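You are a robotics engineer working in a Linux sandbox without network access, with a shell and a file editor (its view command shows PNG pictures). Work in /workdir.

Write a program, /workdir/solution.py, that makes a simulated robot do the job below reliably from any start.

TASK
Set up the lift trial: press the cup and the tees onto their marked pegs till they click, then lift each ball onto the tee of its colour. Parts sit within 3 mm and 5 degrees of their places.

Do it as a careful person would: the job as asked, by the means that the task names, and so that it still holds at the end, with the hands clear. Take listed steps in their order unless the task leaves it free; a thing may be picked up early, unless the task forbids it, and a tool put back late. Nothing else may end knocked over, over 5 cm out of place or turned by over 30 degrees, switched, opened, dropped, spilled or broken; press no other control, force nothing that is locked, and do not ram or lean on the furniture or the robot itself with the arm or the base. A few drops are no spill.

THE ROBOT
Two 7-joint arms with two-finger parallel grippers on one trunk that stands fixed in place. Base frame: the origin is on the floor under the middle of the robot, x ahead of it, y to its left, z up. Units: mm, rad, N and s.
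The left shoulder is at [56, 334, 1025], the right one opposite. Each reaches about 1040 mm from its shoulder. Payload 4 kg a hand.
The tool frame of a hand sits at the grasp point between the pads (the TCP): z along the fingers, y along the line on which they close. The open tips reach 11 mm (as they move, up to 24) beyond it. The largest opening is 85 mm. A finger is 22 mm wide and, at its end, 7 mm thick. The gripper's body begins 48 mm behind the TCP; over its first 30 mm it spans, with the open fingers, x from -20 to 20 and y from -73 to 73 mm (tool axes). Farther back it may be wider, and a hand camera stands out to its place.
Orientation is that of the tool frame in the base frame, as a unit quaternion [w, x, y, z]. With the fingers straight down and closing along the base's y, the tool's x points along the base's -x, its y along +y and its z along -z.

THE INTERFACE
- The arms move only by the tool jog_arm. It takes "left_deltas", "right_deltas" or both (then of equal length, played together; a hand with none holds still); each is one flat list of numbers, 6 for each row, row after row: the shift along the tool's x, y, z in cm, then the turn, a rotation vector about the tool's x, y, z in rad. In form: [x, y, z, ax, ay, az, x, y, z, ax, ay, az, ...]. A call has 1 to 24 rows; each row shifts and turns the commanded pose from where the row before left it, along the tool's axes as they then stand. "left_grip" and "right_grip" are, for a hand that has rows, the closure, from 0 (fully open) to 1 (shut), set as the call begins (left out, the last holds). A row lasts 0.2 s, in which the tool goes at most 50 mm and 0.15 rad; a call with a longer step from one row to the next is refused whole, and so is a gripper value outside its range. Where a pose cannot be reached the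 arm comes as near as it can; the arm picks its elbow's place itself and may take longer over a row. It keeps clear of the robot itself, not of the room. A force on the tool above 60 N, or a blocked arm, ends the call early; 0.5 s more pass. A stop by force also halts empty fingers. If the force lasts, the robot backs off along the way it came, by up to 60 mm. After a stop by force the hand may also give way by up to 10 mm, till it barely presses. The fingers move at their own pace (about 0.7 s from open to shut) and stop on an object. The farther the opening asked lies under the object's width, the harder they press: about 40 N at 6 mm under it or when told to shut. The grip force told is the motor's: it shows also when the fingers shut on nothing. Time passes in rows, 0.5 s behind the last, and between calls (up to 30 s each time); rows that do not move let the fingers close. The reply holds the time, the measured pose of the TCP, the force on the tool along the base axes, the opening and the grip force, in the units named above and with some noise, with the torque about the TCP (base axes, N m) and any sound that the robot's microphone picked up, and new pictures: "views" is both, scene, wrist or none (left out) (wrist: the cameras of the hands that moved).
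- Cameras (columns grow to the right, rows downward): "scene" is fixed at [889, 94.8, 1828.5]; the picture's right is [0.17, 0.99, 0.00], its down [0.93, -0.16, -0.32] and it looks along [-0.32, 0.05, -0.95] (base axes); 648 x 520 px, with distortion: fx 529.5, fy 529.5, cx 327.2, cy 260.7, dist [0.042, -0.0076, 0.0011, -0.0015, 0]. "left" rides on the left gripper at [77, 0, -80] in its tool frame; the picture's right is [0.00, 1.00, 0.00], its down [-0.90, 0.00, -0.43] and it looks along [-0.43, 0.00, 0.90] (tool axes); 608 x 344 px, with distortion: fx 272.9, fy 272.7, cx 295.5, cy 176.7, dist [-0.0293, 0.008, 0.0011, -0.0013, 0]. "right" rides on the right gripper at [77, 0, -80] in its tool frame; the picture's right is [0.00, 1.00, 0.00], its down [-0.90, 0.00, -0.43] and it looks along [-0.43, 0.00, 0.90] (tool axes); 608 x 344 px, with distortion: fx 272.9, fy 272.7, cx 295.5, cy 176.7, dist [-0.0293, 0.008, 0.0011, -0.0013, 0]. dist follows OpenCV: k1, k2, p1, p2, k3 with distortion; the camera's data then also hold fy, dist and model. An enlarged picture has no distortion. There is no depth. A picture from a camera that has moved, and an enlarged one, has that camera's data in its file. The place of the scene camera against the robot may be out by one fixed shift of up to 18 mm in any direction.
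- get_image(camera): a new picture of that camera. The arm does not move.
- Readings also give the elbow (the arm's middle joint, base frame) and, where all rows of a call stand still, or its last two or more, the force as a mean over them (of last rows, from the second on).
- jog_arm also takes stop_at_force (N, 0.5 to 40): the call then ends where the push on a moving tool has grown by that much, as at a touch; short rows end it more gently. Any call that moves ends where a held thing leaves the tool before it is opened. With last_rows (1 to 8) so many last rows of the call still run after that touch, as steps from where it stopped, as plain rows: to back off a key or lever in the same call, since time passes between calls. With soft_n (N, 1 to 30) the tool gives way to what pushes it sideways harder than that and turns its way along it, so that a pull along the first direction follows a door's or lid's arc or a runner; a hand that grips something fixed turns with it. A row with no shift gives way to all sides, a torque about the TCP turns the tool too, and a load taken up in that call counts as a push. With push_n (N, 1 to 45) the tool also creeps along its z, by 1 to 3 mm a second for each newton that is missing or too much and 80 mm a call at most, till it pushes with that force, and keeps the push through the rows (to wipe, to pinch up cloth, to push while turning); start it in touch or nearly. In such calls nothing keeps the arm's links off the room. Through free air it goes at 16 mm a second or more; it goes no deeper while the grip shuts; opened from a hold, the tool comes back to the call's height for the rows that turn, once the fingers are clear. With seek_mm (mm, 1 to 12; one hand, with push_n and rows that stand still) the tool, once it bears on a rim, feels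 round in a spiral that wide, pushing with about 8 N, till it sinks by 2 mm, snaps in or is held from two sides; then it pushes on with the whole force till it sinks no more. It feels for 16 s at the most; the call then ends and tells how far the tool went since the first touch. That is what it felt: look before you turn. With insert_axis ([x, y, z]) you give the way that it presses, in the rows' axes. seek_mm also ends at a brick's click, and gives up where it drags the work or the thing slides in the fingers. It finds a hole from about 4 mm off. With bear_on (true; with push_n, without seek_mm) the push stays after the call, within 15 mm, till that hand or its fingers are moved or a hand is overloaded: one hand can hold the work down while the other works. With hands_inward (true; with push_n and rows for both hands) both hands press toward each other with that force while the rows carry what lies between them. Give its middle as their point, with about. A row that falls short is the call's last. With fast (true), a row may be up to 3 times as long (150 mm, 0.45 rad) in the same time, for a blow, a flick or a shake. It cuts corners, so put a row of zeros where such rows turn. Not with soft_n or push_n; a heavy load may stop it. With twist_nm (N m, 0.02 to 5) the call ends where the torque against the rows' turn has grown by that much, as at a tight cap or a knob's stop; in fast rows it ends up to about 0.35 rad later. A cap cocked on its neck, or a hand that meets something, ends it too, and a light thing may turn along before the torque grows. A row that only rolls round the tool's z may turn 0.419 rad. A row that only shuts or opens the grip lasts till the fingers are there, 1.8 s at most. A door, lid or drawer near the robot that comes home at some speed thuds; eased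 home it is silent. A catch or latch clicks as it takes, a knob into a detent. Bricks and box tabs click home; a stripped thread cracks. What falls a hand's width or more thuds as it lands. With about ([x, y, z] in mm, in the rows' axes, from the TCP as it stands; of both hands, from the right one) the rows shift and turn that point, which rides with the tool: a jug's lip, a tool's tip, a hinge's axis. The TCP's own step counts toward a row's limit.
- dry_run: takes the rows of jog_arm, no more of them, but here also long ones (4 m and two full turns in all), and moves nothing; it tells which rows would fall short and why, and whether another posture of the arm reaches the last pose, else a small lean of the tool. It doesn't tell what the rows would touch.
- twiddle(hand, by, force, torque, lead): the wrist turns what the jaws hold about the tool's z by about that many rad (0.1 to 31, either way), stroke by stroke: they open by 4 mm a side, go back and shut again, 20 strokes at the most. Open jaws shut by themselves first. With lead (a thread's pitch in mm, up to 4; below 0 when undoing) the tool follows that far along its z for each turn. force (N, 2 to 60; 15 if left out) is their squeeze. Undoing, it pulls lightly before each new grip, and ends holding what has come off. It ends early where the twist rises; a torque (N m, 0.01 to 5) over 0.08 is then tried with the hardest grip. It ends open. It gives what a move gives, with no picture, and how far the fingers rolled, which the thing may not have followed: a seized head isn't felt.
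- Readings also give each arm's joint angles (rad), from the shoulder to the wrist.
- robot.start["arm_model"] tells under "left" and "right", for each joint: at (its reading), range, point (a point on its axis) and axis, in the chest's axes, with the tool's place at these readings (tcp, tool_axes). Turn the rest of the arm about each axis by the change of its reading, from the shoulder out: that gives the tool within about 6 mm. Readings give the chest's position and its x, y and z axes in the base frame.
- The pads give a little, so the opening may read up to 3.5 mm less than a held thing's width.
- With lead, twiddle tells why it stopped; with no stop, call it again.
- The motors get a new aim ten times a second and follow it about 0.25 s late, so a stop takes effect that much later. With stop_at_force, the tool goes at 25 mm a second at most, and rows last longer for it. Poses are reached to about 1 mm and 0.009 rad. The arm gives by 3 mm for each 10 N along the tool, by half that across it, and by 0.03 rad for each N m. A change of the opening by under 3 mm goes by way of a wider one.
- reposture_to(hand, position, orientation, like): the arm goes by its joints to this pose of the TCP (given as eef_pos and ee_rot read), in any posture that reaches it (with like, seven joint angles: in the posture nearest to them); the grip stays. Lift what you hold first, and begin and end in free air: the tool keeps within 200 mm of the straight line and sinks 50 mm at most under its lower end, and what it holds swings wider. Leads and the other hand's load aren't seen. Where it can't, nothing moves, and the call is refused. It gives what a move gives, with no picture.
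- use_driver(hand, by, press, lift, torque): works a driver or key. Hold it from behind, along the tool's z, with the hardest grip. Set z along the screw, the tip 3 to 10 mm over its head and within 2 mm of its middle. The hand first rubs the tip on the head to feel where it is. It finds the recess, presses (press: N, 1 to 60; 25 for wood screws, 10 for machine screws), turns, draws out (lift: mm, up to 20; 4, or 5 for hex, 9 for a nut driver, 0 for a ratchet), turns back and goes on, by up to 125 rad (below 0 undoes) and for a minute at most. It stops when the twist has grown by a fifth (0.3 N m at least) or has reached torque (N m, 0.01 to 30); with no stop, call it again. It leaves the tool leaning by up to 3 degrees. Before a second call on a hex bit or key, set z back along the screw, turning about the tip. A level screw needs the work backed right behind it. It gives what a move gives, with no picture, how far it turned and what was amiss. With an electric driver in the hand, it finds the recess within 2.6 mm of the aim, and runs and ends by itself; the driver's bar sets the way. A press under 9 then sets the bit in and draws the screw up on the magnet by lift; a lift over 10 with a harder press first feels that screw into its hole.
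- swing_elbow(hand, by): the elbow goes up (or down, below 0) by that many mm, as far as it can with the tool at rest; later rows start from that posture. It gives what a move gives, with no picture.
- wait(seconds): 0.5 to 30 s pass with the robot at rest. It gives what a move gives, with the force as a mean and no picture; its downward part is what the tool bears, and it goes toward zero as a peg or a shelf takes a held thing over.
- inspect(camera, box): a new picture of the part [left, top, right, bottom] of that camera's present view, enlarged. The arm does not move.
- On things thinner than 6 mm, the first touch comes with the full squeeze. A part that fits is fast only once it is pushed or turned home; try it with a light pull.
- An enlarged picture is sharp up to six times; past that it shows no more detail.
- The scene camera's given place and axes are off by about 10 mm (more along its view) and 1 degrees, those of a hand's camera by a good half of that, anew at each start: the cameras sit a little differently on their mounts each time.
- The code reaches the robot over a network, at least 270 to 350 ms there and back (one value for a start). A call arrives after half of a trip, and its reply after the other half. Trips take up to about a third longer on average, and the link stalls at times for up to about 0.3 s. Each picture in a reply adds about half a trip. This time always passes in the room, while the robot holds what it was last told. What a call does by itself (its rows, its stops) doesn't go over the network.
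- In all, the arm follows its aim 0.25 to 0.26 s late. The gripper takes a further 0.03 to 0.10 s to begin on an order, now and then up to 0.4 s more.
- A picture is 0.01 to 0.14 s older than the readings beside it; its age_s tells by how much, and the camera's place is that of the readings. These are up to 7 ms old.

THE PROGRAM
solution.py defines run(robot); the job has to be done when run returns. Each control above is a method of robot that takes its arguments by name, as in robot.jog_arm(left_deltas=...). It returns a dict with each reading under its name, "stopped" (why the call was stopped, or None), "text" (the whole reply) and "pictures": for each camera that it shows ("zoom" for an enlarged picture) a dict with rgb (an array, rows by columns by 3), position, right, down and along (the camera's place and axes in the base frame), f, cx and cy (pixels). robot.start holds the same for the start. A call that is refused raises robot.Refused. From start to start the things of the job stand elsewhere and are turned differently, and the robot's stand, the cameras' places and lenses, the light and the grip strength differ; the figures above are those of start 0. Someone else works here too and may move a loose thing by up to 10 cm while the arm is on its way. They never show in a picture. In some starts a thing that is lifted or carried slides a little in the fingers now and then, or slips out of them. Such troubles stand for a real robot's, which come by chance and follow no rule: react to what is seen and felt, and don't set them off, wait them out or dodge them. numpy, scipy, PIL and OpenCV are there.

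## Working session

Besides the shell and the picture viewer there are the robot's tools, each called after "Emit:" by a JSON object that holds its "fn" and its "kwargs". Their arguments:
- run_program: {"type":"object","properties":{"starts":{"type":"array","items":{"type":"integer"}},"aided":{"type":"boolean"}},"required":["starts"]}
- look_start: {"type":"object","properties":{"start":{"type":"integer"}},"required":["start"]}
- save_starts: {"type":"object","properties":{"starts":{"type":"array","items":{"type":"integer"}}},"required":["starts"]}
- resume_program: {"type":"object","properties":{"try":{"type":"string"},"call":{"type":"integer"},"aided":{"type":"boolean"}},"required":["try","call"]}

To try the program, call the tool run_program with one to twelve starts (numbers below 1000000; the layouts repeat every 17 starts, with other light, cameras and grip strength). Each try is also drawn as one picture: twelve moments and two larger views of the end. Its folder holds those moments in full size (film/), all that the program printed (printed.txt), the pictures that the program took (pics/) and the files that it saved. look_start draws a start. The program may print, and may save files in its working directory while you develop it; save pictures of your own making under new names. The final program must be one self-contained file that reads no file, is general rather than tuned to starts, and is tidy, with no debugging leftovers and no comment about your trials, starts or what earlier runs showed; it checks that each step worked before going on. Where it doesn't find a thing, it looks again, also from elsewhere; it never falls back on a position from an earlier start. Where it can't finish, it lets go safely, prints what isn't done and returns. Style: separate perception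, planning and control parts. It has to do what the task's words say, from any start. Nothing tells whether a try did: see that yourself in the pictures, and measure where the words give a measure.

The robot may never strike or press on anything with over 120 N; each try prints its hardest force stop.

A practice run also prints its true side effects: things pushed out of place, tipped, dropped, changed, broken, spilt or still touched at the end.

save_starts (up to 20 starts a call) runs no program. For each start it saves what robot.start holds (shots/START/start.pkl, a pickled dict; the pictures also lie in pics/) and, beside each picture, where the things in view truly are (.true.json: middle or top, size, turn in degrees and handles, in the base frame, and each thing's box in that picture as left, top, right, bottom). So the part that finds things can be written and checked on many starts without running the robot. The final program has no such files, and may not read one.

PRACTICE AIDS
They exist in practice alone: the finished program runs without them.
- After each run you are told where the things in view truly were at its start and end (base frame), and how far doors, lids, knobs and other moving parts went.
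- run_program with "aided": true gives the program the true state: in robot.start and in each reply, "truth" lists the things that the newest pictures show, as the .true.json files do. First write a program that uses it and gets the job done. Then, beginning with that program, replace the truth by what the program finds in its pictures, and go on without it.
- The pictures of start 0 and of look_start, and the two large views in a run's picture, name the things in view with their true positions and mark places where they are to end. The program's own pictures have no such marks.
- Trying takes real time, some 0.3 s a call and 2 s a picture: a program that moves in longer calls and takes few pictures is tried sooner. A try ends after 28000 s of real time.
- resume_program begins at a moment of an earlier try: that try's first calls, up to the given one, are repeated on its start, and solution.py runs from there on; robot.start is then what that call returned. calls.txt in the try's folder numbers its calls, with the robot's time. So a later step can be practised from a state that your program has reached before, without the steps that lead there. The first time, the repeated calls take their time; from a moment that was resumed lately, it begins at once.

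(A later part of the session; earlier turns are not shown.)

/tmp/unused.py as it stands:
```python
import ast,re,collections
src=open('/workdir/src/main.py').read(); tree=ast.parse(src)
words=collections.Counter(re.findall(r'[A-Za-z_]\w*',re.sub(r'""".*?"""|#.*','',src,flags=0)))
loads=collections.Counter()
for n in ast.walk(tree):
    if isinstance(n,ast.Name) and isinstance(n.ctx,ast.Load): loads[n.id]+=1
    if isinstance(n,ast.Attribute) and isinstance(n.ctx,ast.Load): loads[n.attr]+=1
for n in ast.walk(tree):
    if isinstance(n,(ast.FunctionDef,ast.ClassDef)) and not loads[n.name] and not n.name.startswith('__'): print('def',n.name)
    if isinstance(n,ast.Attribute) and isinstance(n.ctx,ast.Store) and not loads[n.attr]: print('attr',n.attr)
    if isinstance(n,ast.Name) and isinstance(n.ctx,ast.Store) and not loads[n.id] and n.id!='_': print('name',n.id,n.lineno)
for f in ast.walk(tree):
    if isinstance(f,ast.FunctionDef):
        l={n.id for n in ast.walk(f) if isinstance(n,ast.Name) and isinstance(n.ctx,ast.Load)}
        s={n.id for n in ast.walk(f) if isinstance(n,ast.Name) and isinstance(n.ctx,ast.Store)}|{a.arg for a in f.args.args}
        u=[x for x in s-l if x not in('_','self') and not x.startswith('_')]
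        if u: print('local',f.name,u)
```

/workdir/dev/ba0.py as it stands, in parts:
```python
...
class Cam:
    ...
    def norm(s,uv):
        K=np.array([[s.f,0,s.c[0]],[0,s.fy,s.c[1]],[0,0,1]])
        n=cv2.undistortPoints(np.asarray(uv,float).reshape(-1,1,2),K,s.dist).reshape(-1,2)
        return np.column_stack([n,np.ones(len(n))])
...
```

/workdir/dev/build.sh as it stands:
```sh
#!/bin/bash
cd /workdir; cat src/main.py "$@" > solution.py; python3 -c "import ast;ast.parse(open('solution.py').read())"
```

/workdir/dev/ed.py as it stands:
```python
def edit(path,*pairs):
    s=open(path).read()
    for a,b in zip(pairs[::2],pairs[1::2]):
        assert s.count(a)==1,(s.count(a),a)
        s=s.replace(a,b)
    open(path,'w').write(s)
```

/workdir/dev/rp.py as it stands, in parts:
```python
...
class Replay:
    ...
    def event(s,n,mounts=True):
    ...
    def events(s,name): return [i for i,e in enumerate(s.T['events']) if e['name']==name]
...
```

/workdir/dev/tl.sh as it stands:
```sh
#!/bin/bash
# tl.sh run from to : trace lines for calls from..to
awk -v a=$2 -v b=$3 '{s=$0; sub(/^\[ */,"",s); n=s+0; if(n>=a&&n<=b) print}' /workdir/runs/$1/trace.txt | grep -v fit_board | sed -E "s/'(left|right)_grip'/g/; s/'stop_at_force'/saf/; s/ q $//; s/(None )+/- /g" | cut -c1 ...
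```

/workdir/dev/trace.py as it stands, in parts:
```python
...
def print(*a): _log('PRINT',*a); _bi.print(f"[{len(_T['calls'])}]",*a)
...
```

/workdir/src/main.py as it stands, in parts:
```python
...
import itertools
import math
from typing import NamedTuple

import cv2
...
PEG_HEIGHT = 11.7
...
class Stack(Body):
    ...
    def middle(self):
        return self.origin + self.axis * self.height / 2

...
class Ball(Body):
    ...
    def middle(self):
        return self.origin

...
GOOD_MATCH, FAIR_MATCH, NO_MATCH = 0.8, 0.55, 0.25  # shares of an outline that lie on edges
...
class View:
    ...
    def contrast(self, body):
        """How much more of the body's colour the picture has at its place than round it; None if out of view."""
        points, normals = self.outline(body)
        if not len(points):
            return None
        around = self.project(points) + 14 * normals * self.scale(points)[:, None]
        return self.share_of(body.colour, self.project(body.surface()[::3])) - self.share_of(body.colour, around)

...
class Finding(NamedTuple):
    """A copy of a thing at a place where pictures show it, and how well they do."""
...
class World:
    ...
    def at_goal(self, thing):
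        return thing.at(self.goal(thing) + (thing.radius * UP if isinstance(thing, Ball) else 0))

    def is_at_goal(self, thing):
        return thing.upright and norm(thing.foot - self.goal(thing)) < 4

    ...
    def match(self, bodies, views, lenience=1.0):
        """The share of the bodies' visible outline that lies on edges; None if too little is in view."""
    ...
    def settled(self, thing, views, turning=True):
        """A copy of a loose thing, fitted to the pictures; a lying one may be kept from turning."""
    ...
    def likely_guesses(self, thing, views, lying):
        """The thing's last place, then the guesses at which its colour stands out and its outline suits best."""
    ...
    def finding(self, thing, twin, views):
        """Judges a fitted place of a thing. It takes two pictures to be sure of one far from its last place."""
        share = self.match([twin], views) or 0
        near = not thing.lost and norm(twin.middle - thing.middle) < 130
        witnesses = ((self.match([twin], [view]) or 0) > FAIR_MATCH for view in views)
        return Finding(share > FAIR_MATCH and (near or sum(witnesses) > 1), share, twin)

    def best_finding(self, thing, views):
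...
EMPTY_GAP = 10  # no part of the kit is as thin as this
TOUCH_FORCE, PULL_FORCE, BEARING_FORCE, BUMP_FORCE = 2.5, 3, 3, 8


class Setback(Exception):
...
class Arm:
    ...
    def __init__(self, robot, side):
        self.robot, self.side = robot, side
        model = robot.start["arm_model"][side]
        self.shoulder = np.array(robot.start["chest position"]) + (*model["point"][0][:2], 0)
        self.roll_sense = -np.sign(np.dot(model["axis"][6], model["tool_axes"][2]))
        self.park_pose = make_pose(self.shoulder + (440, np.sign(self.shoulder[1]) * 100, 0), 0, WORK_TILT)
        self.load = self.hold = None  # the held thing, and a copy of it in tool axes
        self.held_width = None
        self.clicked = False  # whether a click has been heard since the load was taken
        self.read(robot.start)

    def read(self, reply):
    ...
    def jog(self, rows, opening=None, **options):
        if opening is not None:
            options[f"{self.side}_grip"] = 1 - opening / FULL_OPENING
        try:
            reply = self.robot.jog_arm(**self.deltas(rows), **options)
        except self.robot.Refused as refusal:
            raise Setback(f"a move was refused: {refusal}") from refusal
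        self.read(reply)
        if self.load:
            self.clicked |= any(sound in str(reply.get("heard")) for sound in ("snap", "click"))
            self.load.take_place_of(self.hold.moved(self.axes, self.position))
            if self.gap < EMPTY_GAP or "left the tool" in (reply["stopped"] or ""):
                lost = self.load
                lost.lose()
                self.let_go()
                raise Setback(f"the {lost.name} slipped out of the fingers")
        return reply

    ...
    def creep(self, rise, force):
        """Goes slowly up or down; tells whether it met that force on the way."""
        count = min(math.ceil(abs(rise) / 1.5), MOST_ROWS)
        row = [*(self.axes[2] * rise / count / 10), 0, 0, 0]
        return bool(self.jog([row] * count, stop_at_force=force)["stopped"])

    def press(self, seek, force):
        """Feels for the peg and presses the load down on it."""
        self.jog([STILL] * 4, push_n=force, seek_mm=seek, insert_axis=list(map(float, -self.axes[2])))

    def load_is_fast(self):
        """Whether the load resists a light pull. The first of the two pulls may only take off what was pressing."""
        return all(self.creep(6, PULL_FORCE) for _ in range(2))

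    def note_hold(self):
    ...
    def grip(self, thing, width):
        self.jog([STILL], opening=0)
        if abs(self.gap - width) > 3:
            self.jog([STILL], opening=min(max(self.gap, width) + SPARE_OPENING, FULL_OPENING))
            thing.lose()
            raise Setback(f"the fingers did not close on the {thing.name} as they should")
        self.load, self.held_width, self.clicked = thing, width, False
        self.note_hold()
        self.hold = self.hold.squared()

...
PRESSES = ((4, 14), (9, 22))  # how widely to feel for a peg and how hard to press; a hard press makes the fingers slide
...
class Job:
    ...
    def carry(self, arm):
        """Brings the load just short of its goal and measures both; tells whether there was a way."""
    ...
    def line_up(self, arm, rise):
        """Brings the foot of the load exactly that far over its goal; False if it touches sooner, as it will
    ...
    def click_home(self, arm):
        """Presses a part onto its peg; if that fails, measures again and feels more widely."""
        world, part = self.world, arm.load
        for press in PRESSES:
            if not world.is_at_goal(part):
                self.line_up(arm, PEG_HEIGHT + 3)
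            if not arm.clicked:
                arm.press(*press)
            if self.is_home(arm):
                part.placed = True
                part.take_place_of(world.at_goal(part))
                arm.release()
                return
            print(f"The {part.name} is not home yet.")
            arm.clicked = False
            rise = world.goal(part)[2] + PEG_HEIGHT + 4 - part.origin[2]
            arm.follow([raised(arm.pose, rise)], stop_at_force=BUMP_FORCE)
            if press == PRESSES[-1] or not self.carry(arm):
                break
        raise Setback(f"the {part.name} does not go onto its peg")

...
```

```bash
cd /workdir; cat dev/draw.py | head -40; cat > /tmp/c1.py <<'E'
from rp import *
R=Replay('032_start213')
for n in (14,15,16,17):
    w,a,k=R.event(n); views=a[0]; cup=w.parts[0]
    g=w.at_goal(cup)
    print(n,[v.camera.name for v in views],'contrast',[v.contrast(g) for v in views],'match',[w.match([g],[v]) for v in views], 'all', w.match([g],views), 'truth', R.e['truth'].get('cup',{}).get('centre'), g.middle)
    lg=w.likely_guesses(cup,views,False)
    print('  guesses',[x.middle.round() for x in lg[:6]])
    s=w.settled(g,views); print('  settled',s.middle,[w.match([s],[v]) for v in views], w.finding(cup,s,views)[:2])
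    print('  best',w.best_finding(cup,views)[:2], 'hint',cup.hint)
E
dev/py /tmp/c1.py
```

```text
import numpy as np,cv2
def rgb_of(v): return np.clip(cv2.cvtColor(cv2.merge([v.hue,v.saturation,v.value]),cv2.COLOR_HSV2RGB)*215,0,255).astype(np.uint8)
def one(w,v,z=1,bodies=None,crop=None):
    im=cv2.resize(rgb_of(v),None,fx=z,fy=z,interpolation=cv2.INTER_CUBIC)
    P=lambda p:np.round((np.clip(p,-3000,3000)+.5)*z-.5).astype(np.int32)
    for p in v.patches(): cv2.polylines(im,[P(p.pixels)],True,(0,200,255),1)
    for b in bodies or (*w.discs,*w.things):
        if b.origin is None: continue
        pts,n,off=v.edges(b,w.others(b),3)
        if not len(pts): continue
        px=v.project(pts)
        for p,o,nn in zip(px,off,n):
            x,y=P(p); im[y:y+max(1,z//2),x:x+max(1,z//2)]=(255,0,255) if np.isnan(o) else (0,255,0) if abs(o)<1.5 else (255,255,0)
    if crop: im=im[crop[1]*z:crop[3]*z,crop[0]*z:crop[2]*z]
    return im
def draw(w,views,cols,z=1,**k):
    ims=[one(w,v,z,**k) for v in views]; H=max(i.shape[0] for i in ims); W=max(i.shape[1] for i in ims)
    M=np.zeros((H*((len(ims)+cols-1)//cols),W*cols,3),np.uint8)
    for k,i in enumerate(ims): M[k//cols*H:k//cols*H+i.shape[0],k%cols*W:k%cols*W+i.shape[1]]=i
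    return M
14 ['scene'] contrast [np.float64(0.368421052631579)] match [np.float64(0.8704606265689452)] all 0.8704606265689452 truth [745.0, -156.0, 774.0] [ 744.51 -155.54  775.06]
  guesses [array([ 745., -156.,  775.]), array([ 429., -510.,  764.]), array([ 900., -195.,  764.]), array([815., -42., 764.]), array([ 952., -248.,  764.]), array([ 818., -259.,  764.])]
  settled [ 744.73 -155.86  775.06] [np.float64(0.8939056985607885)] (np.False_, np.float64(0.8939056985607885))
  best (np.False_, np.float64(0.8939056985607885)) hint [ 743.54 -156.44  804.71]
15 ['right', 'right', 'scene'] contrast [np.float64(0.6765639885677992), np.float64(0.10590663702762781), np.float64(0.32102644671379943)] match [None, np.float64(0.778869508889057), np.float64(0.8706402165991931)] all 0.8165190300009078 truth [745.0, -156.0, 774.0] [ 744.51 -155.54  775.06]
  guesses [array([ 745., -156.,  775.]), array([ 819., -233.,  764.]), array([ 900., -196.,  764.]), array([ 821., -258.,  764.]), array([ 951., -248.,  764.]), array([ 948., -253.,  764.])]
  settled [ 744.4  -155.77  775.06] [None, None, np.float64(0.9210330565732104)] (np.False_, np.float64(0.879950640025694))
  best (np.False_, np.float64(0.879950640025694)) hint [ 744.73 -155.86  775.06]
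16 ['right', 'right', 'scene'] contrast [np.float64(0.335236859182349), np.float64(0.3764687202286441), np.float64(0.368421052631579)] match [None, np.float64(0.5314578474859729), np.float64(0.8713282457950999)] all 0.49175732617206436 truth [745.0, -156.0, 774.0] [ 744.51 -155.54  775.06]
  guesses [array([ 745., -156.,  775.]), array([ 901., -197.,  764.]), array([ 848., -367.,  764.]), array([ 832., -162.,  764.]), array([ 952., -249.,  764.]), array([ 818., -260.,  764.])]
  settled [ 741.09 -155.55  775.05] [None, np.float64(0.8148470679761065), np.float64(0.5277923210063596)] (np.False_, np.float64(0.7887620409763059))
  best (np.False_, np.float64(0.7887620409763059)) hint [ 744.4  -155.77  775.06]
17 ['right', 'right', 'scene'] contrast [np.float64(0.49816705943964384), np.float64(0.11567164179104472), np.float64(-0.14270751505629742)] match [np.float64(0.9629083596809023), None, None] all 0.9539148271194635 truth [745.0, -156.0, 774.0] [ 744.51 -155.54  775.06]
  guesses [array([ 745., -156.,  775.]), array([ 952., -249.,  764.]), array([ 944., -242.,  764.]), array([ 884., -166.,  764.]), array([ 901., -196.,  764.]), array([ 816., -243.,  764.])]
  settled [ 744.74 -155.01  774.99] [np.float64(0.9799371957908256), None, None] (np.False_, np.float64(0.9150007642709319))
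  best (np.False_, np.float64(0.9150007642709319)) hint [ 741.09 -155.55  775.05]
```

```bash
cd /workdir; cat > /tmp/c2.py <<'E'
from rp import *
runs=sorted(d for p in sys.argv[2:] for d in glob.glob('/workdir/runs/'+p))[int(sys.argv[1])::2]
for d in runs:
    R=Replay(d); pos=[];neg=[]
    for n in R.events('update')[1:]:
        w,a,k=R.event(n); views=a[0]; cup=w.parts[0]
        if w.board.lost: continue
        g=w.at_goal(cup); t=R.e['truth'].get('cup')
        there=cup.placed or (t and norm(np.array(t['centre'])-g.middle)<6)
        if there and len(pos)>12: continue
        cup.origin=None; cup.placed=False
        cs=[c for c in (v.contrast(g) for v in views) if c is not None]
        c=sum(cs)/(len(cs)+1)
        s=w.settled(g,views)
        m=w.match([s],views) or 0
        (pos if there else neg).append((n,round(c,2),round(m,2),int(w.is_at_goal(s))))
    print(d.split('/')[-1],'neg',[tuple(map(float,x)) for x in neg if x[2]>0.4],len(neg),'| pos',sum(x[2]>0.8 and x[3] and x[1]>0.08 for x in pos),len(pos),flush=True)
E
(dev/py /tmp/c2.py 0 '032*' '029*' '028*' > /tmp/o0.txt 2>&1 &  dev/py /tmp/c2.py 1 '032*' '029*' '028*' > /tmp/o1.txt 2>&1; wait); cat /tmp/o0.txt /tmp/o1.txt | sort | cut -c1-220
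```

```text
                                                                                       ~~~~^^^^^^^^^^^^^^^^^^^^^^^^^
    R=Replay(d); pos=[];neg=[]
    s.dir=run if '/' in run else glob.glob(f'/workdir/runs/{run}')[0]; s.T=pickle.load(open(s.dir+'/trace.pkl','rb')); s.cams={n:Camera(n) for n in ('right','left','scene')}
  File "/tmp/c2.py", line 4, in <module>
  File "/workdir/dev/rp.py", line 9, in __init__
029_start174 neg [] 3 | pos 1 13
029_start183 neg [(21.0, 0.16, 0.56, 0.0)] 8 | pos 6 13
032_start213 neg [(7.0, 0.16, 0.65, 1.0), (12.0, 0.09, 0.46, 0.0)] 4 | pos 10 13
032_start222 neg [(15.0, 0.24, 0.42, 1.0)] 6 | pos 4 13
032_start300 neg [(12.0, 0.27, 0.45, 0.0)] 3 | pos 3 13
032_start302 neg [(7.0, 0.24, 0.41, 1.0)] 3 | pos 2 13
032_start304 neg [] 3 | pos 9 13
032_start306 neg [(7.0, 0.3, 0.5, 0.0)] 3 | pos 2 13
FileNotFoundError: [Errno 2] No such file or directory: '/workdir/runs/028_start200/trace.pkl'
Traceback (most recent call last):
```

```bash
cd /workdir; ls runs/*/trace.pkl | cut -d/ -f2 | tr '\n' ' '; sed -i "s|for d in glob.glob('/workdir/runs/'+p))|for d in glob.glob('/workdir/runs/'+p) if glob.glob(d+'/trace.pkl'))|" /tmp/c2.py; (dev/py /tmp/c2.py 0 '03*' '02*' > /tmp/o0.txt 2>&1 &  dev/py /tmp/c2.py 1 '03*' '02*' > /tmp/o1.txt 2>&1; wait); echo; cat /tmp/o0.txt /tmp/o1.txt | sort | cut -c1-220
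```

```text
010_start0 011_start1 011_start106 011_start2 011_start6 012_start10 012_start11 012_start3 012_start4 012_start5 012_start7 012_start8 012_start9 013_start11 013_start12 013_start13 013_start14 013_start4 013_start7 014_start100 014_start101 014_start15 014_start16 015_start120 015_start121 015_start122 015_start123 016_start124 016_start125 016_start126 016_start127 016_start128 016_start129 016_start130 016_start131 016_start132 016_start133 016_start134 016_start135 017_start136 017_start137 017_start138 017_start139 017_start140 017_start141 017_start142 017_start143 018_start138 019_start144 019_start145 019_start146 019_start147 019_start148 019_start149 019_start150 019_start151 019_start152 019_start153 019_start154 019_start155 020_start146 020_start150 020_start156 021_start157 021_start158 021_start159 021_start160 021_start161 021_start162 022_start159 022_start160 022_start163 022_start164 022_start165 022_start166 023_start170 023_start171 023_start172 023_start173 023_start174 023_start175 023_start176 023_start177 023_start178 023_start179 023_start180 023_start181 024_start120 024_start129 024_start155 024_start174 024_start176 024_start178 026_start200 029_start174 029_start182 029_start183 029_start184 030_start155 030_start182 030_start183 030_start185 030_start186 030_start187 032_start213 032_start220 032_start222 032_start223 032_start300 032_start301 032_start302 032_start303 032_start304 032_start305 032_start306 032_start307 
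020_start146 neg [(12.0, 0.26, 0.41, 0.0)] 3 | pos 5 13
020_start150 neg [(12.0, 0.19, 0.54, 0.0)] 3 | pos 3 13
020_start156 neg [] 3 | pos 2 13
021_start157 neg [] 3 | pos 9 13
021_start158 neg [(12.0, 0.25, 0.44, 0.0)] 3 | pos 10 13
021_start159 neg [(56.0, 0.1, 0.48, 0.0), (69.0, 0.22, 0.49, 0.0), (72.0, 0.28, 0.45, 1.0)] 42 | pos 0 13
021_start160 neg [] 55 | pos 0 13
021_start161 neg [] 3 | pos 3 13
021_start162 neg [] 7 | pos 8 13
022_start159 neg [] 18 | pos 6 13
022_start160 neg [] 32 | pos 3 13
022_start163 neg [] 7 | pos 1 13
022_start164 neg [] 8 | pos 8 13
022_start165 neg [(18.0, 0.26, 0.41, 0.0), (19.0, 0.19, 0.6, 0.0), (24.0, 0.2, 0.42, 0.0)] 11 | pos 2 13
022_start166 neg [(13.0, 0.13, 0.41, 0.0), (42.0, 0.13, 0.44, 0.0)] 28 | pos 0 13
023_start170 neg [] 3 | pos 2 13
023_start171 neg [] 3 | pos 3 13
023_start172 neg [] 3 | pos 6 13
023_start173 neg [] 5 | pos 3 13
023_start174 neg [] 3 | pos 9 13
023_start175 neg [(12.0, 0.19, 0.48, 1.0)] 3 | pos 3 13
023_start176 neg [(12.0, 0.25, 0.46, 0.0)] 3 | pos 8 13
023_start177 neg [] 3 | pos 9 13
023_start178 neg [] 3 | pos 3 13
023_start179 neg [(12.0, 0.28, 0.47, 0.0)] 3 | pos 3 13
023_start180 neg [] 3 | pos 9 13
023_start181 neg [] 3 | pos 5 13
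024_start120 neg [(12.0, 0.31, 0.41, 0.0)] 3 | pos 5 13
024_start129 neg [] 3 | pos 5 13
024_start155 neg [] 3 | pos 3 13
024_start174 neg [] 3 | pos 7 13
024_start176 neg [(12.0, 0.26, 0.5, 0.0)] 3 | pos 7 13
024_start178 neg [] 3 | pos 5 13
026_start200 neg [] 3 | pos 2 13
029_start174 neg [] 3 | pos 1 13
029_start182 neg [(51.0, 0.21, 0.53, 0.0)] 30 | pos 0 0
029_start183 neg [(21.0, 0.16, 0.56, 0.0)] 8 | pos 6 13
029_start184 neg [] 3 | pos 7 13
030_start155 neg [] 3 | pos 3 13
030_start182 neg [] 3 | pos 4 13
030_start183 neg [] 5 | pos 7 13
030_start185 neg [] 3 | pos 4 13
030_start186 neg [] 3 | pos 1 13
030_start187 neg [] 3 | pos 2 13
032_start213 neg [(7.0, 0.16, 0.65, 1.0), (12.0, 0.09, 0.46, 0.0)] 4 | pos 10 13
032_start220 neg [] 3 | pos 1 13
032_start222 neg [(15.0, 0.24, 0.42, 1.0)] 6 | pos 4 13
032_start223 neg [] 3 | pos 2 13
032_start300 neg [(12.0, 0.27, 0.45, 0.0)] 3 | pos 3 13
032_start301 neg [(7.0, 0.21, 0.5, 0.0), (12.0, 0.15, 0.46, 0.0)] 3 | pos 3 13
032_start302 neg [(7.0, 0.24, 0.41, 1.0)] 3 | pos 2 13
032_start303 neg [] 3 | pos 8 13
032_start304 neg [] 3 | pos 9 13
032_start305 neg [(7.0, 0.25, 0.73, 0.0)] 3 | pos 1 13
032_start306 neg [(7.0, 0.3, 0.5, 0.0)] 3 | pos 2 13
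032_start307 neg [(12.0, 0.25, 0.42, 0.0)] 3 | pos 4 13
```

```bash
cd /workdir; grep -n "cup" runs/032_start213/trace.txt | cut -c1-150 | tail -22; dev/tl.sh 032_start213 205 260 260 | grep -v "ev.. update" | sed -n 1,60p
```

```text
21:[ 34 t= 72.8] ev5 update None 69.8s red ball:[1.0, -0.6, -0.4] yellow ball:[0.3, 0.5, 0.7] green ball:[0.5, -0.6, -0.3] blue ball:[-0.1, 1.0, 0.6] 
24:[ 34 t= 72.8] ===== cup
27:[ 38 t=106.5] ev8 refine True 0.1s cup:[0.0, 1.3, 0.8] match 1.00 moved [-1.0, 0.5, 0.1]
31:[ 41 t=112.2] ev10 refine True 0.1s cup:[0.0, 1.4, 0.8] match 1.00 moved [-0.0, 0.1, 0.0]
34:[ 46 t=119.8] ev11 refine_held True 0.4s cup:[-0.2, 1.6, -0.1] match 0.97 moved [-1.7, -1.5, -0.2] axis [0.013, 0.001, 1.0]
40:[ 49 t=128.8] PRINT Setback: the cup slipped out of the fingers.
42:[ 51 t=132.4] ===== cup
76:[120 t=302.2] PRINT The cup is left for later: it is nowhere to be seen.
129:[171 t=412.4] ev43 update None 1.0s cup:[0.4, -0.5, 1.1] | board 0.96 | 0.92 None 0.91 None 0.84 0.93 0.84 0.94 1.00 0.98 0.97
183:[225 t=501.2] ===== cup
186:[229 t=508.1] ev61 refine True 0.1s cup:[-0.6, 0.6, 1.1] match 1.00 moved [-1.1, 1.1, 0.0]
191:[233 t=515.1] ev63 refine True 0.1s cup:[-0.6, 0.8, 0.9] match 1.00 moved [0.0, 0.2, -0.2]
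196:[237 t=538.2] PRINT The cup is not home yet.
199:[242 t=543.2] ev64 refine_held True 0.3s cup:[-0.2, 0.8, 0.7] match 0.97 moved [-0.2, -1.1, 0.1] axis [0.001, -0.001, 1.0]
[205 t=472.4] jog right 1 {g: 1.0} [626.7, -187.5, 867.1] gap 27.6 F [0.1, -1.5, 0.0]
[207 t=475.5] jog right 9 {} [666.9, -115.3, 909.9] gap 27.6 F [0.0, -0.1, 0.8] q [-0.1, 0.2, 0.4, -0.1]
[209 t=475.5] ev56 refine_held True 0.3s purple tee:[0.1, 1.6, 0.3] match 1.00 moved [0.1, -1.2, 1.0] axis [-0.002, 0.0, 1.0]
[210 t=479.6] jog right 4 {} [740.6, -90.0, 909.7] gap 27.6 F [-0.7, 0.1, -0.5]
[211 t=481.1] jog right 1 {saf: 8} [741.3, -90.0, 894.1] gap 27.6 F [-0.1, -0.6, 0.4]
[212 t=482.3] jog right 2 {} [742.4, -89.8, 893.6] gap 27.6 F [-0.1, -0.5, -1.3]
[213 t=485.5] jog right 4 {'push_n': 14, 'seek_mm': 4} [741.7, -89.2, 877.9] gap 27.6 F [-0.5, 1.0, 0.0] q  the right tool went since the first touch: [-1.3, 0.2, -0.8] heard: snap stopped in row 4 (right hand): it sank and bears again, or is held from two sid
[214 t=486.7] jog right 1 {g: 0.52} [742.6, -89.1, 878.0] gap 41.2 F [-0.2, 0.2, 0.6]
[215 t=488.0] jog right 2 {} [742.8, -89.2, 926.5] gap 41.2 F [-0.2, 0.0, 0.6]
[217 t=489.5] jog right 1 {} [742.3, -88.5, 959.5] gap 41.2 F [-0.1, -0.1, -0.5]
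[218 t=491.4] jog right 5 {g: 0.0} [679.6, -70.3, 959.2] gap 85.2 F [0.7, 0.5, -0.8]
[221 t=494.4] jog right 6 {g: 0.0} [585.5, -49.4, 958.5] gap 85.2 F [0.7, -0.3, -0.4] q [0.2, -0.6, -0.4, 0.2]
[223 t=498.0] jog right 11 {g: 0.0} [500.8, -434.0, 1026.4] gap 85.2 F [-1.0, 0.0, -0.6] q [0.6, -0.4, 0.6, 0.6]
[224 t=501.2] reposture_to right [500.8, -434.1, 1026.1] [-0.485, 0.07, -0.143, 2.002, -0.284, 0.588, 0.543]
[225 t=501.2] ===== cup
[227 t=508.1] jog right 13 {g: 0.19} [742.7, -156.3, 852.2] gap 69.2 F [-0.3, 0.4, 0.1] q [-0.3, -0.0, 0.4, 0.5]
[229 t=508.1] ev61 refine True 0.1s cup:[-0.6, 0.6, 1.1] match 1.00 moved [-1.1, 1.1, 0.0]
[230 t=511.0] jog right 2 {} [742.0, -156.9, 850.2] gap 69.2 F [-0.8, -0.3, 0.2]
[231 t=513.9] jog right 2 {saf: 8} [742.3, -158.8, 800.6] gap 69.2 F [-0.1, -0.1, 0.2]
[232 t=515.1] jog right 2 {} [742.1, -157.7, 800.8] gap 69.2 F [0.6, 0.1, 0.3]
[233 t=515.1] ev63 refine True 0.1s cup:[-0.6, 0.8, 0.9] match 1.00 moved [0.0, 0.2, -0.2]
[234 t=517.7] jog right 1 {g: 1.0} [742.3, -158.1, 801.3] gap 54.7 F [1.8, -2.1, 2.1]
[235 t=535.2] jog right 4 {'push_n': 14, 'seek_mm': 4} [742.1, -158.3, 801.2] gap 54.7 F [10.7, 5.0, 4.5] q  the right tool went since the first touch: [-0.2, -0.2, 0.0]
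[236 t=536.5] jog right 4 {saf: 3} [741.6, -158.3, 801.1] gap 54.7 F [-0.2, 0.4, 0.2] q  heard: pop stopped in row 3 (right hand): the force on the tool changed by as much as was asked; the commanded pose now l
[237 t=538.2] jog right 4 {saf: 3} [741.9, -158.7, 808.2] gap 54.7 F [-0.5, 0.6, -0.7]
[237 t=538.2] PRINT The cup is not home yet.
[238 t=539.5] jog right 1 {saf: 8} [742.0, -157.9, 816.6] gap 54.7 F [-0.2, -0.4, -0.4]
[240 t=543.2] jog right 11 {} [663.6, -210.0, 841.3] gap 54.7 F [-0.1, 0.3, -1.1] q [-0.4, -0.0, 0.3, 0.6]
[242 t=543.2] ev64 refine_held True 0.3s cup:[-0.2, 0.8, 0.7] match 0.97 moved [-0.2, -1.1, 0.1] axis [0.001, -0.001, 1.0]
[243 t=546.9] jog right 5 {} [741.0, -160.2, 841.6] gap 54.7 F [-0.8, -0.3, 0.1]
[244 t=548.8] jog right 2 {saf: 8} [743.5, -158.4, 814.6] gap 54.7 F [-0.4, -0.4, -0.1]
[245 t=550.0] jog right 2 {} [742.5, -157.6, 816.7] gap 54.7 F [0.1, 0.1, -1.0]
[246 t=551.3] jog right 2 {} [742.2, -158.9, 817.1] gap 54.7 F [0.5, -0.3, -0.1]
[247 t=552.5] jog right 2 {} [741.6, -158.7, 816.3] gap 54.7 F [0.1, 0.9, -1.0]
[248 t=555.9] jog right 4 {'push_n': 22, 'seek_mm': 9} [742.0, -158.3, 801.3] gap 54.7 F [-0.7, 0.4, 1.4] q  the right tool went since the first touch: [-0.3, 0.0, -0.8] heard: snap stopped in row 4 (right hand): it sank and bears again, or is held from two si
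[249 t=557.1] jog right 1 {g: 0.19} [742.0, -158.3, 801.2] gap 68.8 F [0.0, 1.0, 0.6]
[250 t=558.5] jog right 2 {} [742.8, -158.2, 853.3] gap 68.8 F [-0.6, -0.3, 0.1]
[250 t=558.5] ===== red ball
[251 t=561.5] jog right 3 {} [742.9, -157.5, 957.0] gap 68.8 F [0.8, -0.3, -0.8]
[252 t=564.4] jog right 10 {g: 0.0} [500.1, -434.8, 1022.5] gap 84.7 F [-1.2, 0.0, -0.1] q [-0.2, -0.3, 0.6, 0.6]
[253 t=565.5] reposture_to right [500.2, -434.8, 1022.5] [-0.548, 0.08, -0.202, 2.002, -0.291, 0.588, 0.553]
[255 t=570.3] jog left 15 {g: 0.38} [712.8, 292.8, 821.7] gap 52.7 F [0.1, -0.1, 0.4] q [0.6, -0.0, 1.1, -1.6]
[257 t=570.3] ev68 refine True 0.1s red ball:[0.9, -0.9, -1.8] match 0.99 moved [-0.0, -0.3, -1.6]
[258 t=574.7] jog left 2 {saf: 8} [711.4, 291.1, 769.5] gap 52.7 F [0.0, 0.7, -0.9]
[259 t=576.0] jog left 2 {} [711.0, 292.5, 771.9] gap 52.7 F [-0.5, 0.3, -0.2]
[260 t=576.0] ev70 refine True 0.0s red ball:[0.9, -1.4, -1.0] match 1.00 moved [0.0, -0.5, 0.8]
```

```bash
cd /workdir; cat runs/0[23]*/trace.txt | grep -o "heard: [a-z]*[,;]* *[a-z]*" | sort | uniq -c | sort -rn | head -20; grep -h "heard: pop" runs/*/trace.txt | cut -c1-170 | head -20; cat dev/trace.py | head -70; cat dev/ed.py
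```

```text
    311 heard: snap stopped
     22 heard: snap
      3 heard: pop
      1 heard: thud, thud
      1 heard: thud stopped
      1 heard: thud
      1 heard: pop stopped
[114 t=242.4] jog right 2 {} [726.9, 31.2, 847.4] gap 19.4 F [-0.7, 0.4, -0.1] q  heard: pop
[ 74 t=181.8] jog right 13 {} [639.2, 152.1, 773.5] gap 27.7 F [0.3, 0.3, 0.4] q [0.5, 0.1, 1.0, -1.3] heard: pop
[ 58 t=152.9] jog right 24 {} [743.7, -415.8, 890.6] gap 56.1 F [-0.5, -0.7, 0.3] q [-0.0, 0.0, 0.5, -0.0] heard: pop
[236 t=536.5] jog right 4 {'stop_at_force': 3} [741.6, -158.3, 801.1] gap 54.7 F [-0.2, 0.4, 0.2] q  heard: pop stopped in row 3 (right hand): the force on the tool chang


# ---------------- development add-on (not part of the final program) ----------------
import pickle as _pk, time as _tm, traceback as _tb, builtins as _bi
_T={'calls':[],'views':[],'events':[],'truth':{},'time':0.0}
_out=[]
def _log(*a): _out.append(f"[{len(_T['calls']):3d} t={_T['time']:5.1f}] "+' '.join(str(x) for x in a))
def print(*a): _log('PRINT',*a); _bi.print(f"[{len(_T['calls'])}]",*a)
def _note(r):
    if 'time' in r: _T['time']=r['time']
    tr=r.get('truth')
    if not tr: return
    balls=[t for t in tr if t['name']=='practice ball']
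    if len(balls)==5:
        for c,t in zip(TEE_HEIGHTS,balls): _T['truth'][c+' ball']=t
    else:
        for c in TEE_HEIGHTS: _T['truth'].pop(c+' ball',None)
    for t in tr:
        if t['name'].endswith('tee'): _T['truth'][t['name']]=t
        if t['name']=='catch cup': _T['truth']['cup']=t
        if t['name']=='trial board': _T['truth']['board']=t
def _err(b):
    if b.origin is None: return b.name+':?'
    t=_T['truth'].get(b.name)
    if not t: return f"{b.name}:{np.round(b.middle,1).tolist()}"+('' if b.upright else f" axis {np.round(b.axis,2).tolist()}")
    return f"{b.name}:{np.round(b.middle-t['centre'],1).tolist()}"+('' if b.upright and (t['tilt']<1 or 'ball' in b.name) else f" axis {np.round(b.axis,2).tolist()} true tilt {t['tilt']}")
class _Proxy:
    def __init__(s,r): s._r=r; s.start=r.start; s.Refused=r.Refused; _note(r.start)
    def __getattr__(s,n):
        def f(**k):
            try: r=getattr(s._r,n)(**k)
            except s.Refused as e: _log('REFUSED',n,str(e)[:300]); raise
            _note(r)
            if n!='dry_run' or True: _T['calls'].append((n,k,{a:b for a,b in r.items() if a!='pictures'}))
            std=('time','left_','right_','chest','left joints','right joints')
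            ex=[l for l in r['text'].split('\n') if not l.startswith(std)]
            if n=='jog_arm':
                side='left' if 'left_deltas' in k else 'right'
                o={a:(round(b,2) if isinstance(b,float) else b) for a,b in k.items() if not a.endswith(('deltas','axis'))}
                _log('jog',side,len(k[side+'_deltas'])//6,o,r[side+'_eef_pos'],'gap',r[side+'_finger_gap'],'F',r[side+'_wrist_force'],'q',np.round(np.array(r[side+'_joint angles'])[[2,4,5,6]],1).tolist() if len(k[side+'_deltas'])>30 else '',*[e[:110] for e in ex])
            elif n=='reposture_to': _log(n,k['hand'],r[k['hand']+'_eef_pos'],r[k['hand']+'_joint angles'],*[e[:200] for e in ex])
            elif n=='dry_run' and 'short' in r['text']: _log(n,r['text'][:160])
            elif r.get('heard'): _log(n,'heard',r['heard'])
            return r
        return f
def _state(w): return {b.name:(b.origin,b.axis,b.placed,b.hint) for b in (w.board,*w.discs,*w.things)}
_vi=View.__init__
def _vinit(s,pic,cam,solids):
    _vi(s,pic,cam,solids); s.id=len(_T['views'])
    _T['views'].append(dict(pic={a:b for a,b in pic.items() if a!='rgb'},cam=cam.name,solids=solids,whites=list(cam.whites),truth=dict(_T['truth']),call=len(_T['calls'])))
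    _T.setdefault('cams',{})[cam.name]=cam
View.__init__=_vinit
def _wrap(name,report):
    f=getattr(World,name)
    def g(w,*a,**k):
        enc=lambda x: ('view',x.id) if isinstance(x,View) else ('body',x.name) if isinstance(x,Body) else [enc(y) for y in x] if isinstance(x,list) else ('cam',x.name) if isinstance(x,Camera) else None if isinstance(x,Group) else x
        ev=dict(name=name,args=[enc(x) for x in a],kw={p:enc(q) for p,q in k.items()},state=_state(w),table=w.table,mounts={n:c.mount.copy() for n,c in _T['cams'].items()},truth=dict(_T['truth']),call=len(_T['calls']))
        _T['events'].append(ev); n=len(_T['events'])-1; t0=_tm.process_time()
        r=f(w,*a,**k); _log(f"ev{n} {name} {r} {_tm.process_time()-t0:.1f}s",report(w,ev,*a,**k)); return r
    setattr(World,name,g)
def _changed(w,ev,*a,**k):
    return ' '.join(_err(b) for b in w.things if b.origin is not ev['state'][b.name][0] and not (b.placed and ev['state'][b.name][2]))
def _m(w,bs,vs):
    m=w.match(bs,vs); return 'None' if m is None else f'{m:.2f}'
_wrap('update',lambda w,ev,vs,**k:_changed(w,ev)+' | board '+_m(w,w.marks(),vs)+' | '+' '.join(_m(w,[b],vs) if b.origin is not None else '?' for b in w.things))
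_wrap('refine',lambda w,ev,t,v,*a:_err(t)+' match '+_m(w,[t],[v])+f" moved {np.round(t.origin-ev['state'][t.name][0],1).tolist()}")
_wrap('refine_held',lambda w,ev,t,v,gp,ax:_err(t)+' match '+_m(w,[t],[v])+f" moved {np.round(ax.T@(t.origin-ev['state'][t.name][0]),1).tolist()} axis {np.round(t.axis,3).tolist()}")
_wrap('calibrate',lambda w,ev,vs,sv:(f"{_err(w.board)} table {w.table:.1f} match {_m(w,w.discs,vs)} {_m(w,w.discs,[sv])} "+' '.join(f"{n} {np.round(c.mount[:3],1).tolist()}{np.round(c.mount[3:],4).tolist()}" for n,c in _T['cams'].items())) if w.board.origin is not None else '')
_wrap('fit_board',lambda w,ev,vs,*a,**k:f"moved {np.round(w.board.middle-(ev['state']['board'][0]+150*ev['state']['board'][1]),1).tolist()}")
_pp=Job.put_in_place
def edit(path,*pairs):
    s=open(path).read()
    for a,b in zip(pairs[::2],pairs[1::2]):
        assert s.count(a)==1,(s.count(a),a)
        s=s.replace(a,b)
    open(path,'w').write(s)
```

```bash
cd /workdir; cp src/main.py /tmp/main_before_tweak.py; cat > /tmp/e1.py <<'E'
import sys; sys.path.insert(0,'/workdir/dev')
from ed import edit
edit('/workdir/src/main.py',
'''import math
from typing''','''import math
import re
from typing''',
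'''        """Judges a fitted place of a thing. It takes two pictures to be sure of one far from its last place."""
        share = self.match([twin], views) or 0
        near = not thing.lost and norm(twin.middle - thing.middle) < 130
        witnesses = ((self.match([twin], [view]) or 0) > FAIR_MATCH for view in views)
        return Finding(share > FAIR_MATCH and (near or sum(witnesses) > 1), share, twin)
''','''        """Judges a fitted place of a thing. It takes two pictures to be sure of an unlikely one."""
        share = self.match([twin], views) or 0
        near = not thing.lost and norm(twin.middle - thing.middle) < 130
        likely = near or share > GOOD_MATCH and self.is_at_goal(twin)
        witnesses = ((self.match([twin], [view]) or 0) > FAIR_MATCH for view in views)
        return Finding(share > FAIR_MATCH and (likely or sum(witnesses) > 1), share, twin)
''',
'''TOUCH_FORCE, PULL_FORCE, BEARING_FORCE, BUMP_FORCE = 2.5, 3, 3, 8
''','''TOUCH_FORCE, PULL_FORCE, BEARING_FORCE, BUMP_FORCE = 2.5, 3, 3, 8
CATCH_TAKES, CATCH_GIVES = ("snap", "click"), ("pop",)  # the sounds of a part on its peg
''',
'''        self.clicked = False  # whether a click has been heard since the load was taken
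        self.read(robot.start)
''','''        self.catch_sound = None  # the latest one since the load was taken
        self.read(robot.start)

    @property
    def clicked(self):
        return self.catch_sound in CATCH_TAKES
''',
'''            self.clicked |= any(sound in str(reply.get("heard")) for sound in ("snap", "click"))
''','''            sounds = re.findall("|".join(CATCH_TAKES + CATCH_GIVES), str(reply.get("heard")))
            self.catch_sound = sounds[-1] if sounds else self.catch_sound
''',
'''        return all(self.creep(6, PULL_FORCE) for _ in range(2))
''','''        return all(self.creep(6, PULL_FORCE) for _ in range(2)) and self.catch_sound not in CATCH_GIVES
''',
'''        self.load, self.held_width, self.clicked = thing, width, False
''','''        self.load, self.held_width, self.catch_sound = thing, width, None
''',
'''        for press in PRESSES:
            if not world.is_at_goal(part):
                self.line_up(arm, PEG_HEIGHT + 3)
            if not arm.clicked:
                arm.press(*press)
''','''        for seek, force in PRESSES:
            if world.is_at_goal(part):
                arm.creep(-8, force)
            else:
                self.line_up(arm, PEG_HEIGHT + 3)
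                if not arm.clicked:
                    arm.press(seek, force)
''',
'''            arm.clicked = False
''','''            arm.catch_sound = None
''',
'''            if press == PRESSES[-1] or not self.carry(arm):''','''            if (seek, force) == PRESSES[-1] or not self.carry(arm):''')
E
python3 /tmp/e1.py; awk 'length>120' src/main.py; python3 /tmp/unused.py; grep -n "clicked" src/main.py dev/*.py; dev/py /tmp/c1.py | grep best; dev/build.sh dev/trace.py; sed -n 44,54p runs/032_start213/calls.txt | cut -c1-140
```

```text
def run
src/main.py:833:            clicked = thing.placed and not isinstance(thing, Ball)
src/main.py:834:            if share < NO_MATCH and not clicked:
src/main.py:1146:    def clicked(self):
src/main.py:1545:        """Whether the held part is on its peg by two of three signs: it has clicked, is down, resists a pull."""
src/main.py:1546:        signs = arm.clicked, arm.load.origin[2] < self.world.goal(arm.load)[2] + PEG_HEIGHT / 2
src/main.py:1557:                if not arm.clicked:
  best (np.True_, np.float64(0.8939056985607885)) hint [ 743.54 -156.44  804.71]
  best (np.True_, np.float64(0.879950640025694)) hint [ 744.73 -155.86  775.06]
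  best (np.False_, np.float64(0.7887620409763059)) hint [ 744.4  -155.77  775.06]
  best (np.True_, np.float64(0.9150007642709319)) hint [ 741.09 -155.55  775.05]
44 119.8 s jog_arm
45 120.1 s get_image
46 120.6 s get_image
47 123.5 s jog_arm
48 127.1 s jog_arm
49 128.8 s jog_arm
50 130.0 s jog_arm
51 132.4 s wait
52 133.6 s jog_arm
53 136.5 s jog_arm
54 139.4 s reposture_to
```

Emit:
{"fn": "resume_program", "kwargs": {"try": "032_start213", "call": 52, "aided": true}}

```text
start 213: the program ran to its end; ended at 592 s after 270 calls; force stops 0; side effects: none; picture: runs/033_start213/film.png
truly, at the start (base frame, mm): trial board middle [740.0, -6.0, 741.0], turned -90.0 degrees; practice ball middle [712.0, 298.0, 764.0], turned -165.0 degrees; practice ball middle [664.0, 254.0, 764.0], turned -165.0 degrees; practice ball middle [697.0, 356.0, 764.0], turned -165.0 degrees; practice ball middle [649.0, 312.0, 764.0], turned -165.0 degrees; practice ball middle [728.0, 240.0, 764.0], turned -165.0 degrees; red tee middle [646.0, 8.0, 748.0], turned -84.0 degrees; yellow tee middle [649.0, 87.0, 760.0], turned -111.0 degrees; green tee middle [643.0, -90.0, 773.0], turned -84.0 degrees; blue tee middle [750.0, -255.0, 785.0], turned -100.0 degrees; purple tee middle [629.0, -187.0, 798.0], turned -108.0 degrees; catch cup middle [622.0, -262.0, 763.0], turned -67.0 degrees; ball rest middle [684.0, 290.0, 738.0], turned -75.0 degrees
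truly, at the end (base frame, mm): trial board middle [740.0, -6.0, 741.0], turned -90.0 degrees; practice ball middle [743.0, 144.0, 793.0], turned -168.0 degrees; practice ball middle [743.0, 86.0, 818.0], turned -149.0 degrees; practice ball middle [744.0, 28.0, 843.0], turned 128.0 degrees; practice ball middle [744.0, -30.0, 868.0], turned 148.0 degrees; practice ball middle [744.0, -88.0, 893.0], turned 161.0 degrees; red tee middle [743.0, 144.0, 759.0], turned -49.0 degrees; yellow tee middle [743.0, 86.0, 771.0], turned -115.0 degrees; green tee middle [744.0, 28.0, 784.0], turned -59.0 degrees; blue tee middle [744.0, -30.0, 796.0], turned -83.0 degrees; purple tee middle [744.0, -88.0, 809.0], turned -102.0 degrees; catch cup middle [745.0, -156.0, 774.0], turned -91.0 degrees; ball rest middle [685.0, 290.0, 738.0], turned -75.0 degrees
truly, parts that move: space bar slides from 0 (shut) to 1 (open) mm: -0 at the start, -0 to -0 on the way, -0 at the end; laptop power button slides from 0 (shut) to 1 (open) mm: -0 at the start, -0 to -0 on the way, -0 at the end
[270] The lift trial is set up.
```

```bash
cd /workdir; dev/tl.sh 033_start213 34 60 200; cat runs/033_start213/printed.txt; cat dev/slides.py; cat dev/faults.py
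```

```text
[ 34 t=193.5] ev5 update - 16.7s red ball:[1.1, -0.9, -0.0] yellow ball:[0.2, -0.2, 0.7] green ball:[0.7, -0.6, -0.7] blue ball:[-0.3, 0.6, 0.4] purple ball:[0.3, -0.7, 0.6] cup:[0.0, 0.6, 0.8] red te
[ 34 t=193.5] ev0 calibrate True 26.0s board:[4.0, -0.2, 1.2] axis [0.01, -1.0, 0.0] true tilt 0 table 730.9 match 0.93 0.99 scene [13.8, 12.0, -6.4][0.0016, -0.0064, -0.0072] left [-0.4, 2.3, -3.0][-
[ 34 t=193.5] ===== cup
[ 36 t=225.5] jog right 13 {g: 0.19} [741.8, -153.2, 852.2] gap 69.2 F [0.2, 0.1, -0.5] q [0.3, 0.2, 0.6, -0.8]
[ 38 t=225.5] ev7 update - 0.1s  | board 0.94 | 0.89 0.97 0.92 0.90 0.91 - 0.96 0.92 - 0.85 None
[ 38 t=225.5] ev8 refine True 0.0s cup:[0.0, 0.5, 0.6] match - moved [0.0, 0.0, 0.0]
[ 39 t=228.1] jog right 2 {} [742.9, -155.0, 849.4] gap 69.2 F [-0.3, 0.1, 0.2]
[ 40 t=230.9] jog right 2 {saf: 8} [741.6, -155.8, 798.4] gap 69.2 F [0.7, 0.2, 0.7]
[ 41 t=232.2] jog right 2 {} [743.4, -153.9, 800.6] gap 69.2 F [0.3, -0.4, 0.5]
[ 42 t=233.4] jog right 2 {} [741.0, -154.6, 799.9] gap 69.2 F [-0.4, -0.3, -0.1]
[ 43 t=233.4] ev9 update - 0.0s  | board - | - 0.77 - 0.67 None
[ 43 t=233.4] ev10 refine True 0.0s cup:[-0.7, 0.9, 0.8] match 0.99 moved [-0.7, 0.4, 0.2]
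[ 44 t=236.0] jog right 1 {g: 1.0} [740.7, -155.3, 800.0] gap 55.5 F [-1.6, -0.7, 1.1]
[ 45 t=238.5] jog right 6 {saf: 14} [740.7, -155.3, 800.0] gap 55.5 F [-3.6, -0.4, 1.9] q [0.3, 0.1, 0.4, -0.8] stopped in row 6 (right hand): the force on the tool changed by as much as was asked; th
[ 46 t=240.0] jog right 4 {saf: 3} [740.7, -155.4, 800.0] gap 55.5 F [-3.7, -2.0, 0.8] q  stopped in row 4 (right hand): the force on the tool changed by as much as was asked; the commanded pose now l
[ 47 t=241.5] jog right 4 {saf: 3} [740.7, -155.4, 799.9] gap 55.5 F [-2.9, -3.4, 0.7] q  stopped in row 3 (right hand): the force on the tool changed by as much as was asked; the commanded pose now l
[ 48 t=243.2] jog right 1 {g: 0.19} [740.8, -155.3, 800.1] gap 69.6 F [0.2, -0.3, 0.2]
[ 49 t=244.5] jog right 2 {} [741.3, -154.9, 850.2] gap 69.6 F [0.2, 0.1, -0.3]
[ 49 t=244.5] ===== red tee
[ 51 t=248.0] jog right 3 {} [741.3, -153.3, 959.0] gap 69.6 F [0.4, -0.1, 0.5]
[ 52 t=250.8] jog right 10 {g: 0.52} [642.3, 7.3, 821.8] gap 41.8 F [-0.2, 0.2, 0.6] q [0.3, 0.2, 0.4, -0.9]
[ 54 t=250.8] ev11 update - 0.2s  | board 0.87 | 0.89 0.97 0.91 0.90 0.91 0.81 0.83 0.85 0.71 0.98 0.89
[ 54 t=250.8] ev12 refine True 0.1s red tee:[0.1, 0.9, 0.4] match 0.98 moved [-0.3, 1.2, 0.4]
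[ 55 t=253.7] jog right 2 {} [641.0, 9.1, 820.1] gap 41.8 F [0.1, -0.3, -0.3]
[ 56 t=256.5] jog right 2 {saf: 8} [639.9, 8.7, 771.6] gap 41.8 F [-0.2, -0.4, -0.2]
[ 57 t=256.5] ev13 update - 0.1s  | board 0.70 | - 0.95 0.68 0.57 - None
[ 57 t=256.5] ev14 refine True 0.1s red tee:[-0.2, 1.2, 0.4] match 0.97 moved [-0.2, 0.3, 0.0]
[ 58 t=258.7] jog right 1 {g: 1.0} [639.9, 8.8, 772.0] gap 27.5 F [0.0, 0.0, -0.2]
[ 60 t=262.0] jog right 9 {} [710.4, 61.4, 815.2] gap 27.5 F [-0.2, 0.7, 1.2] q [-0.2, 0.3, 0.5, -0.1]
[270] The lift trial is set up.


# ---------------- development add-on: falsifies the believed hold as a late slide would ----------------
_S={'done':set(),'n':0}
_mfr=Job.measure_for_release
def _mfr2(j,arm):
    _mfr(j,arm)
    if arm.load.name not in _S['done']:
        _S['done'].add(arm.load.name)
        if not _S['n']: _S['n']=1+int(np.sum(j.robot.start['pictures']['scene']['rgb'][::50,::50]))%5
        _S['n']+=1; d=(7,10,13,16,19)[_S['n']%5]
        _log('SLIDE',arm.load.name,d)
        arm.load.take_place_of(arm.load.at(arm.load.origin+d*UP,arm.load.axis)); arm.note_hold()
Job.measure_for_release=_mfr2


# ---------------- development add-on: drops things on purpose to exercise the recovery ----------------
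_F={'rng':None,'n':{},'left':None}
P_PART,P_BALL,MOST=0.0,0.0,1
P_OF={'cup':1.0,'red tee':0.8}
_grip=Arm.grip
def _grip2(s,thing,width):
    _F['left']=None
    _grip(s,thing,width)
    if _F['rng'] is None: _F['rng']=np.random.default_rng(int(abs(np.sum(s.robot.start['left_eef_pos'])*10)+np.sum(s.robot.start['pictures']['scene']['rgb'][::50,::50])))
    rng=_F['rng']
    if _F['n'].get(thing.name,0)<MOST and rng.random()<P_OF.get(thing.name,P_BALL if isinstance(thing,Ball) else P_PART):
        _F['left']=int(rng.integers(2,20))
    _F['n'][thing.name]=_F['n'].get(thing.name,0)+1
Arm.grip=_grip2
_jog=Arm.jog
def _jog2(s,rows,opening=None,**o):
    if s.load and _F['left'] is not None and not o:
        k=_F['left']
        if k<=len(rows):
            _F['left']=None
            _jog(s,rows[:k]); _log('DROP',s.load.name,np.round(s.load.foot).tolist())
            _jog(s,[STILL],opening=s.held_width+14)
            _jog(s,[STILL],opening=0)
            raise Setback('drop did not work')
        _F['left']-=len(rows)
    return _jog(s,rows,opening,**o)
Arm.jog=_jog2
```

```bash
cd /workdir; dev/build.sh; cmp solution.py src/main.py && cp solution.py /tmp/final_candidate3.py; grep -n "truth\|open(\|pickle\|start [0-9]" solution.py
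```

```text
1069:    def is_open(self, route, hold):
1087:            for stop in over + np.array(stops) if self.is_open([top, over], hold) else ():
1092:                    if self.is_open(between(stop, over, 15) + route[::-1], hold):
```

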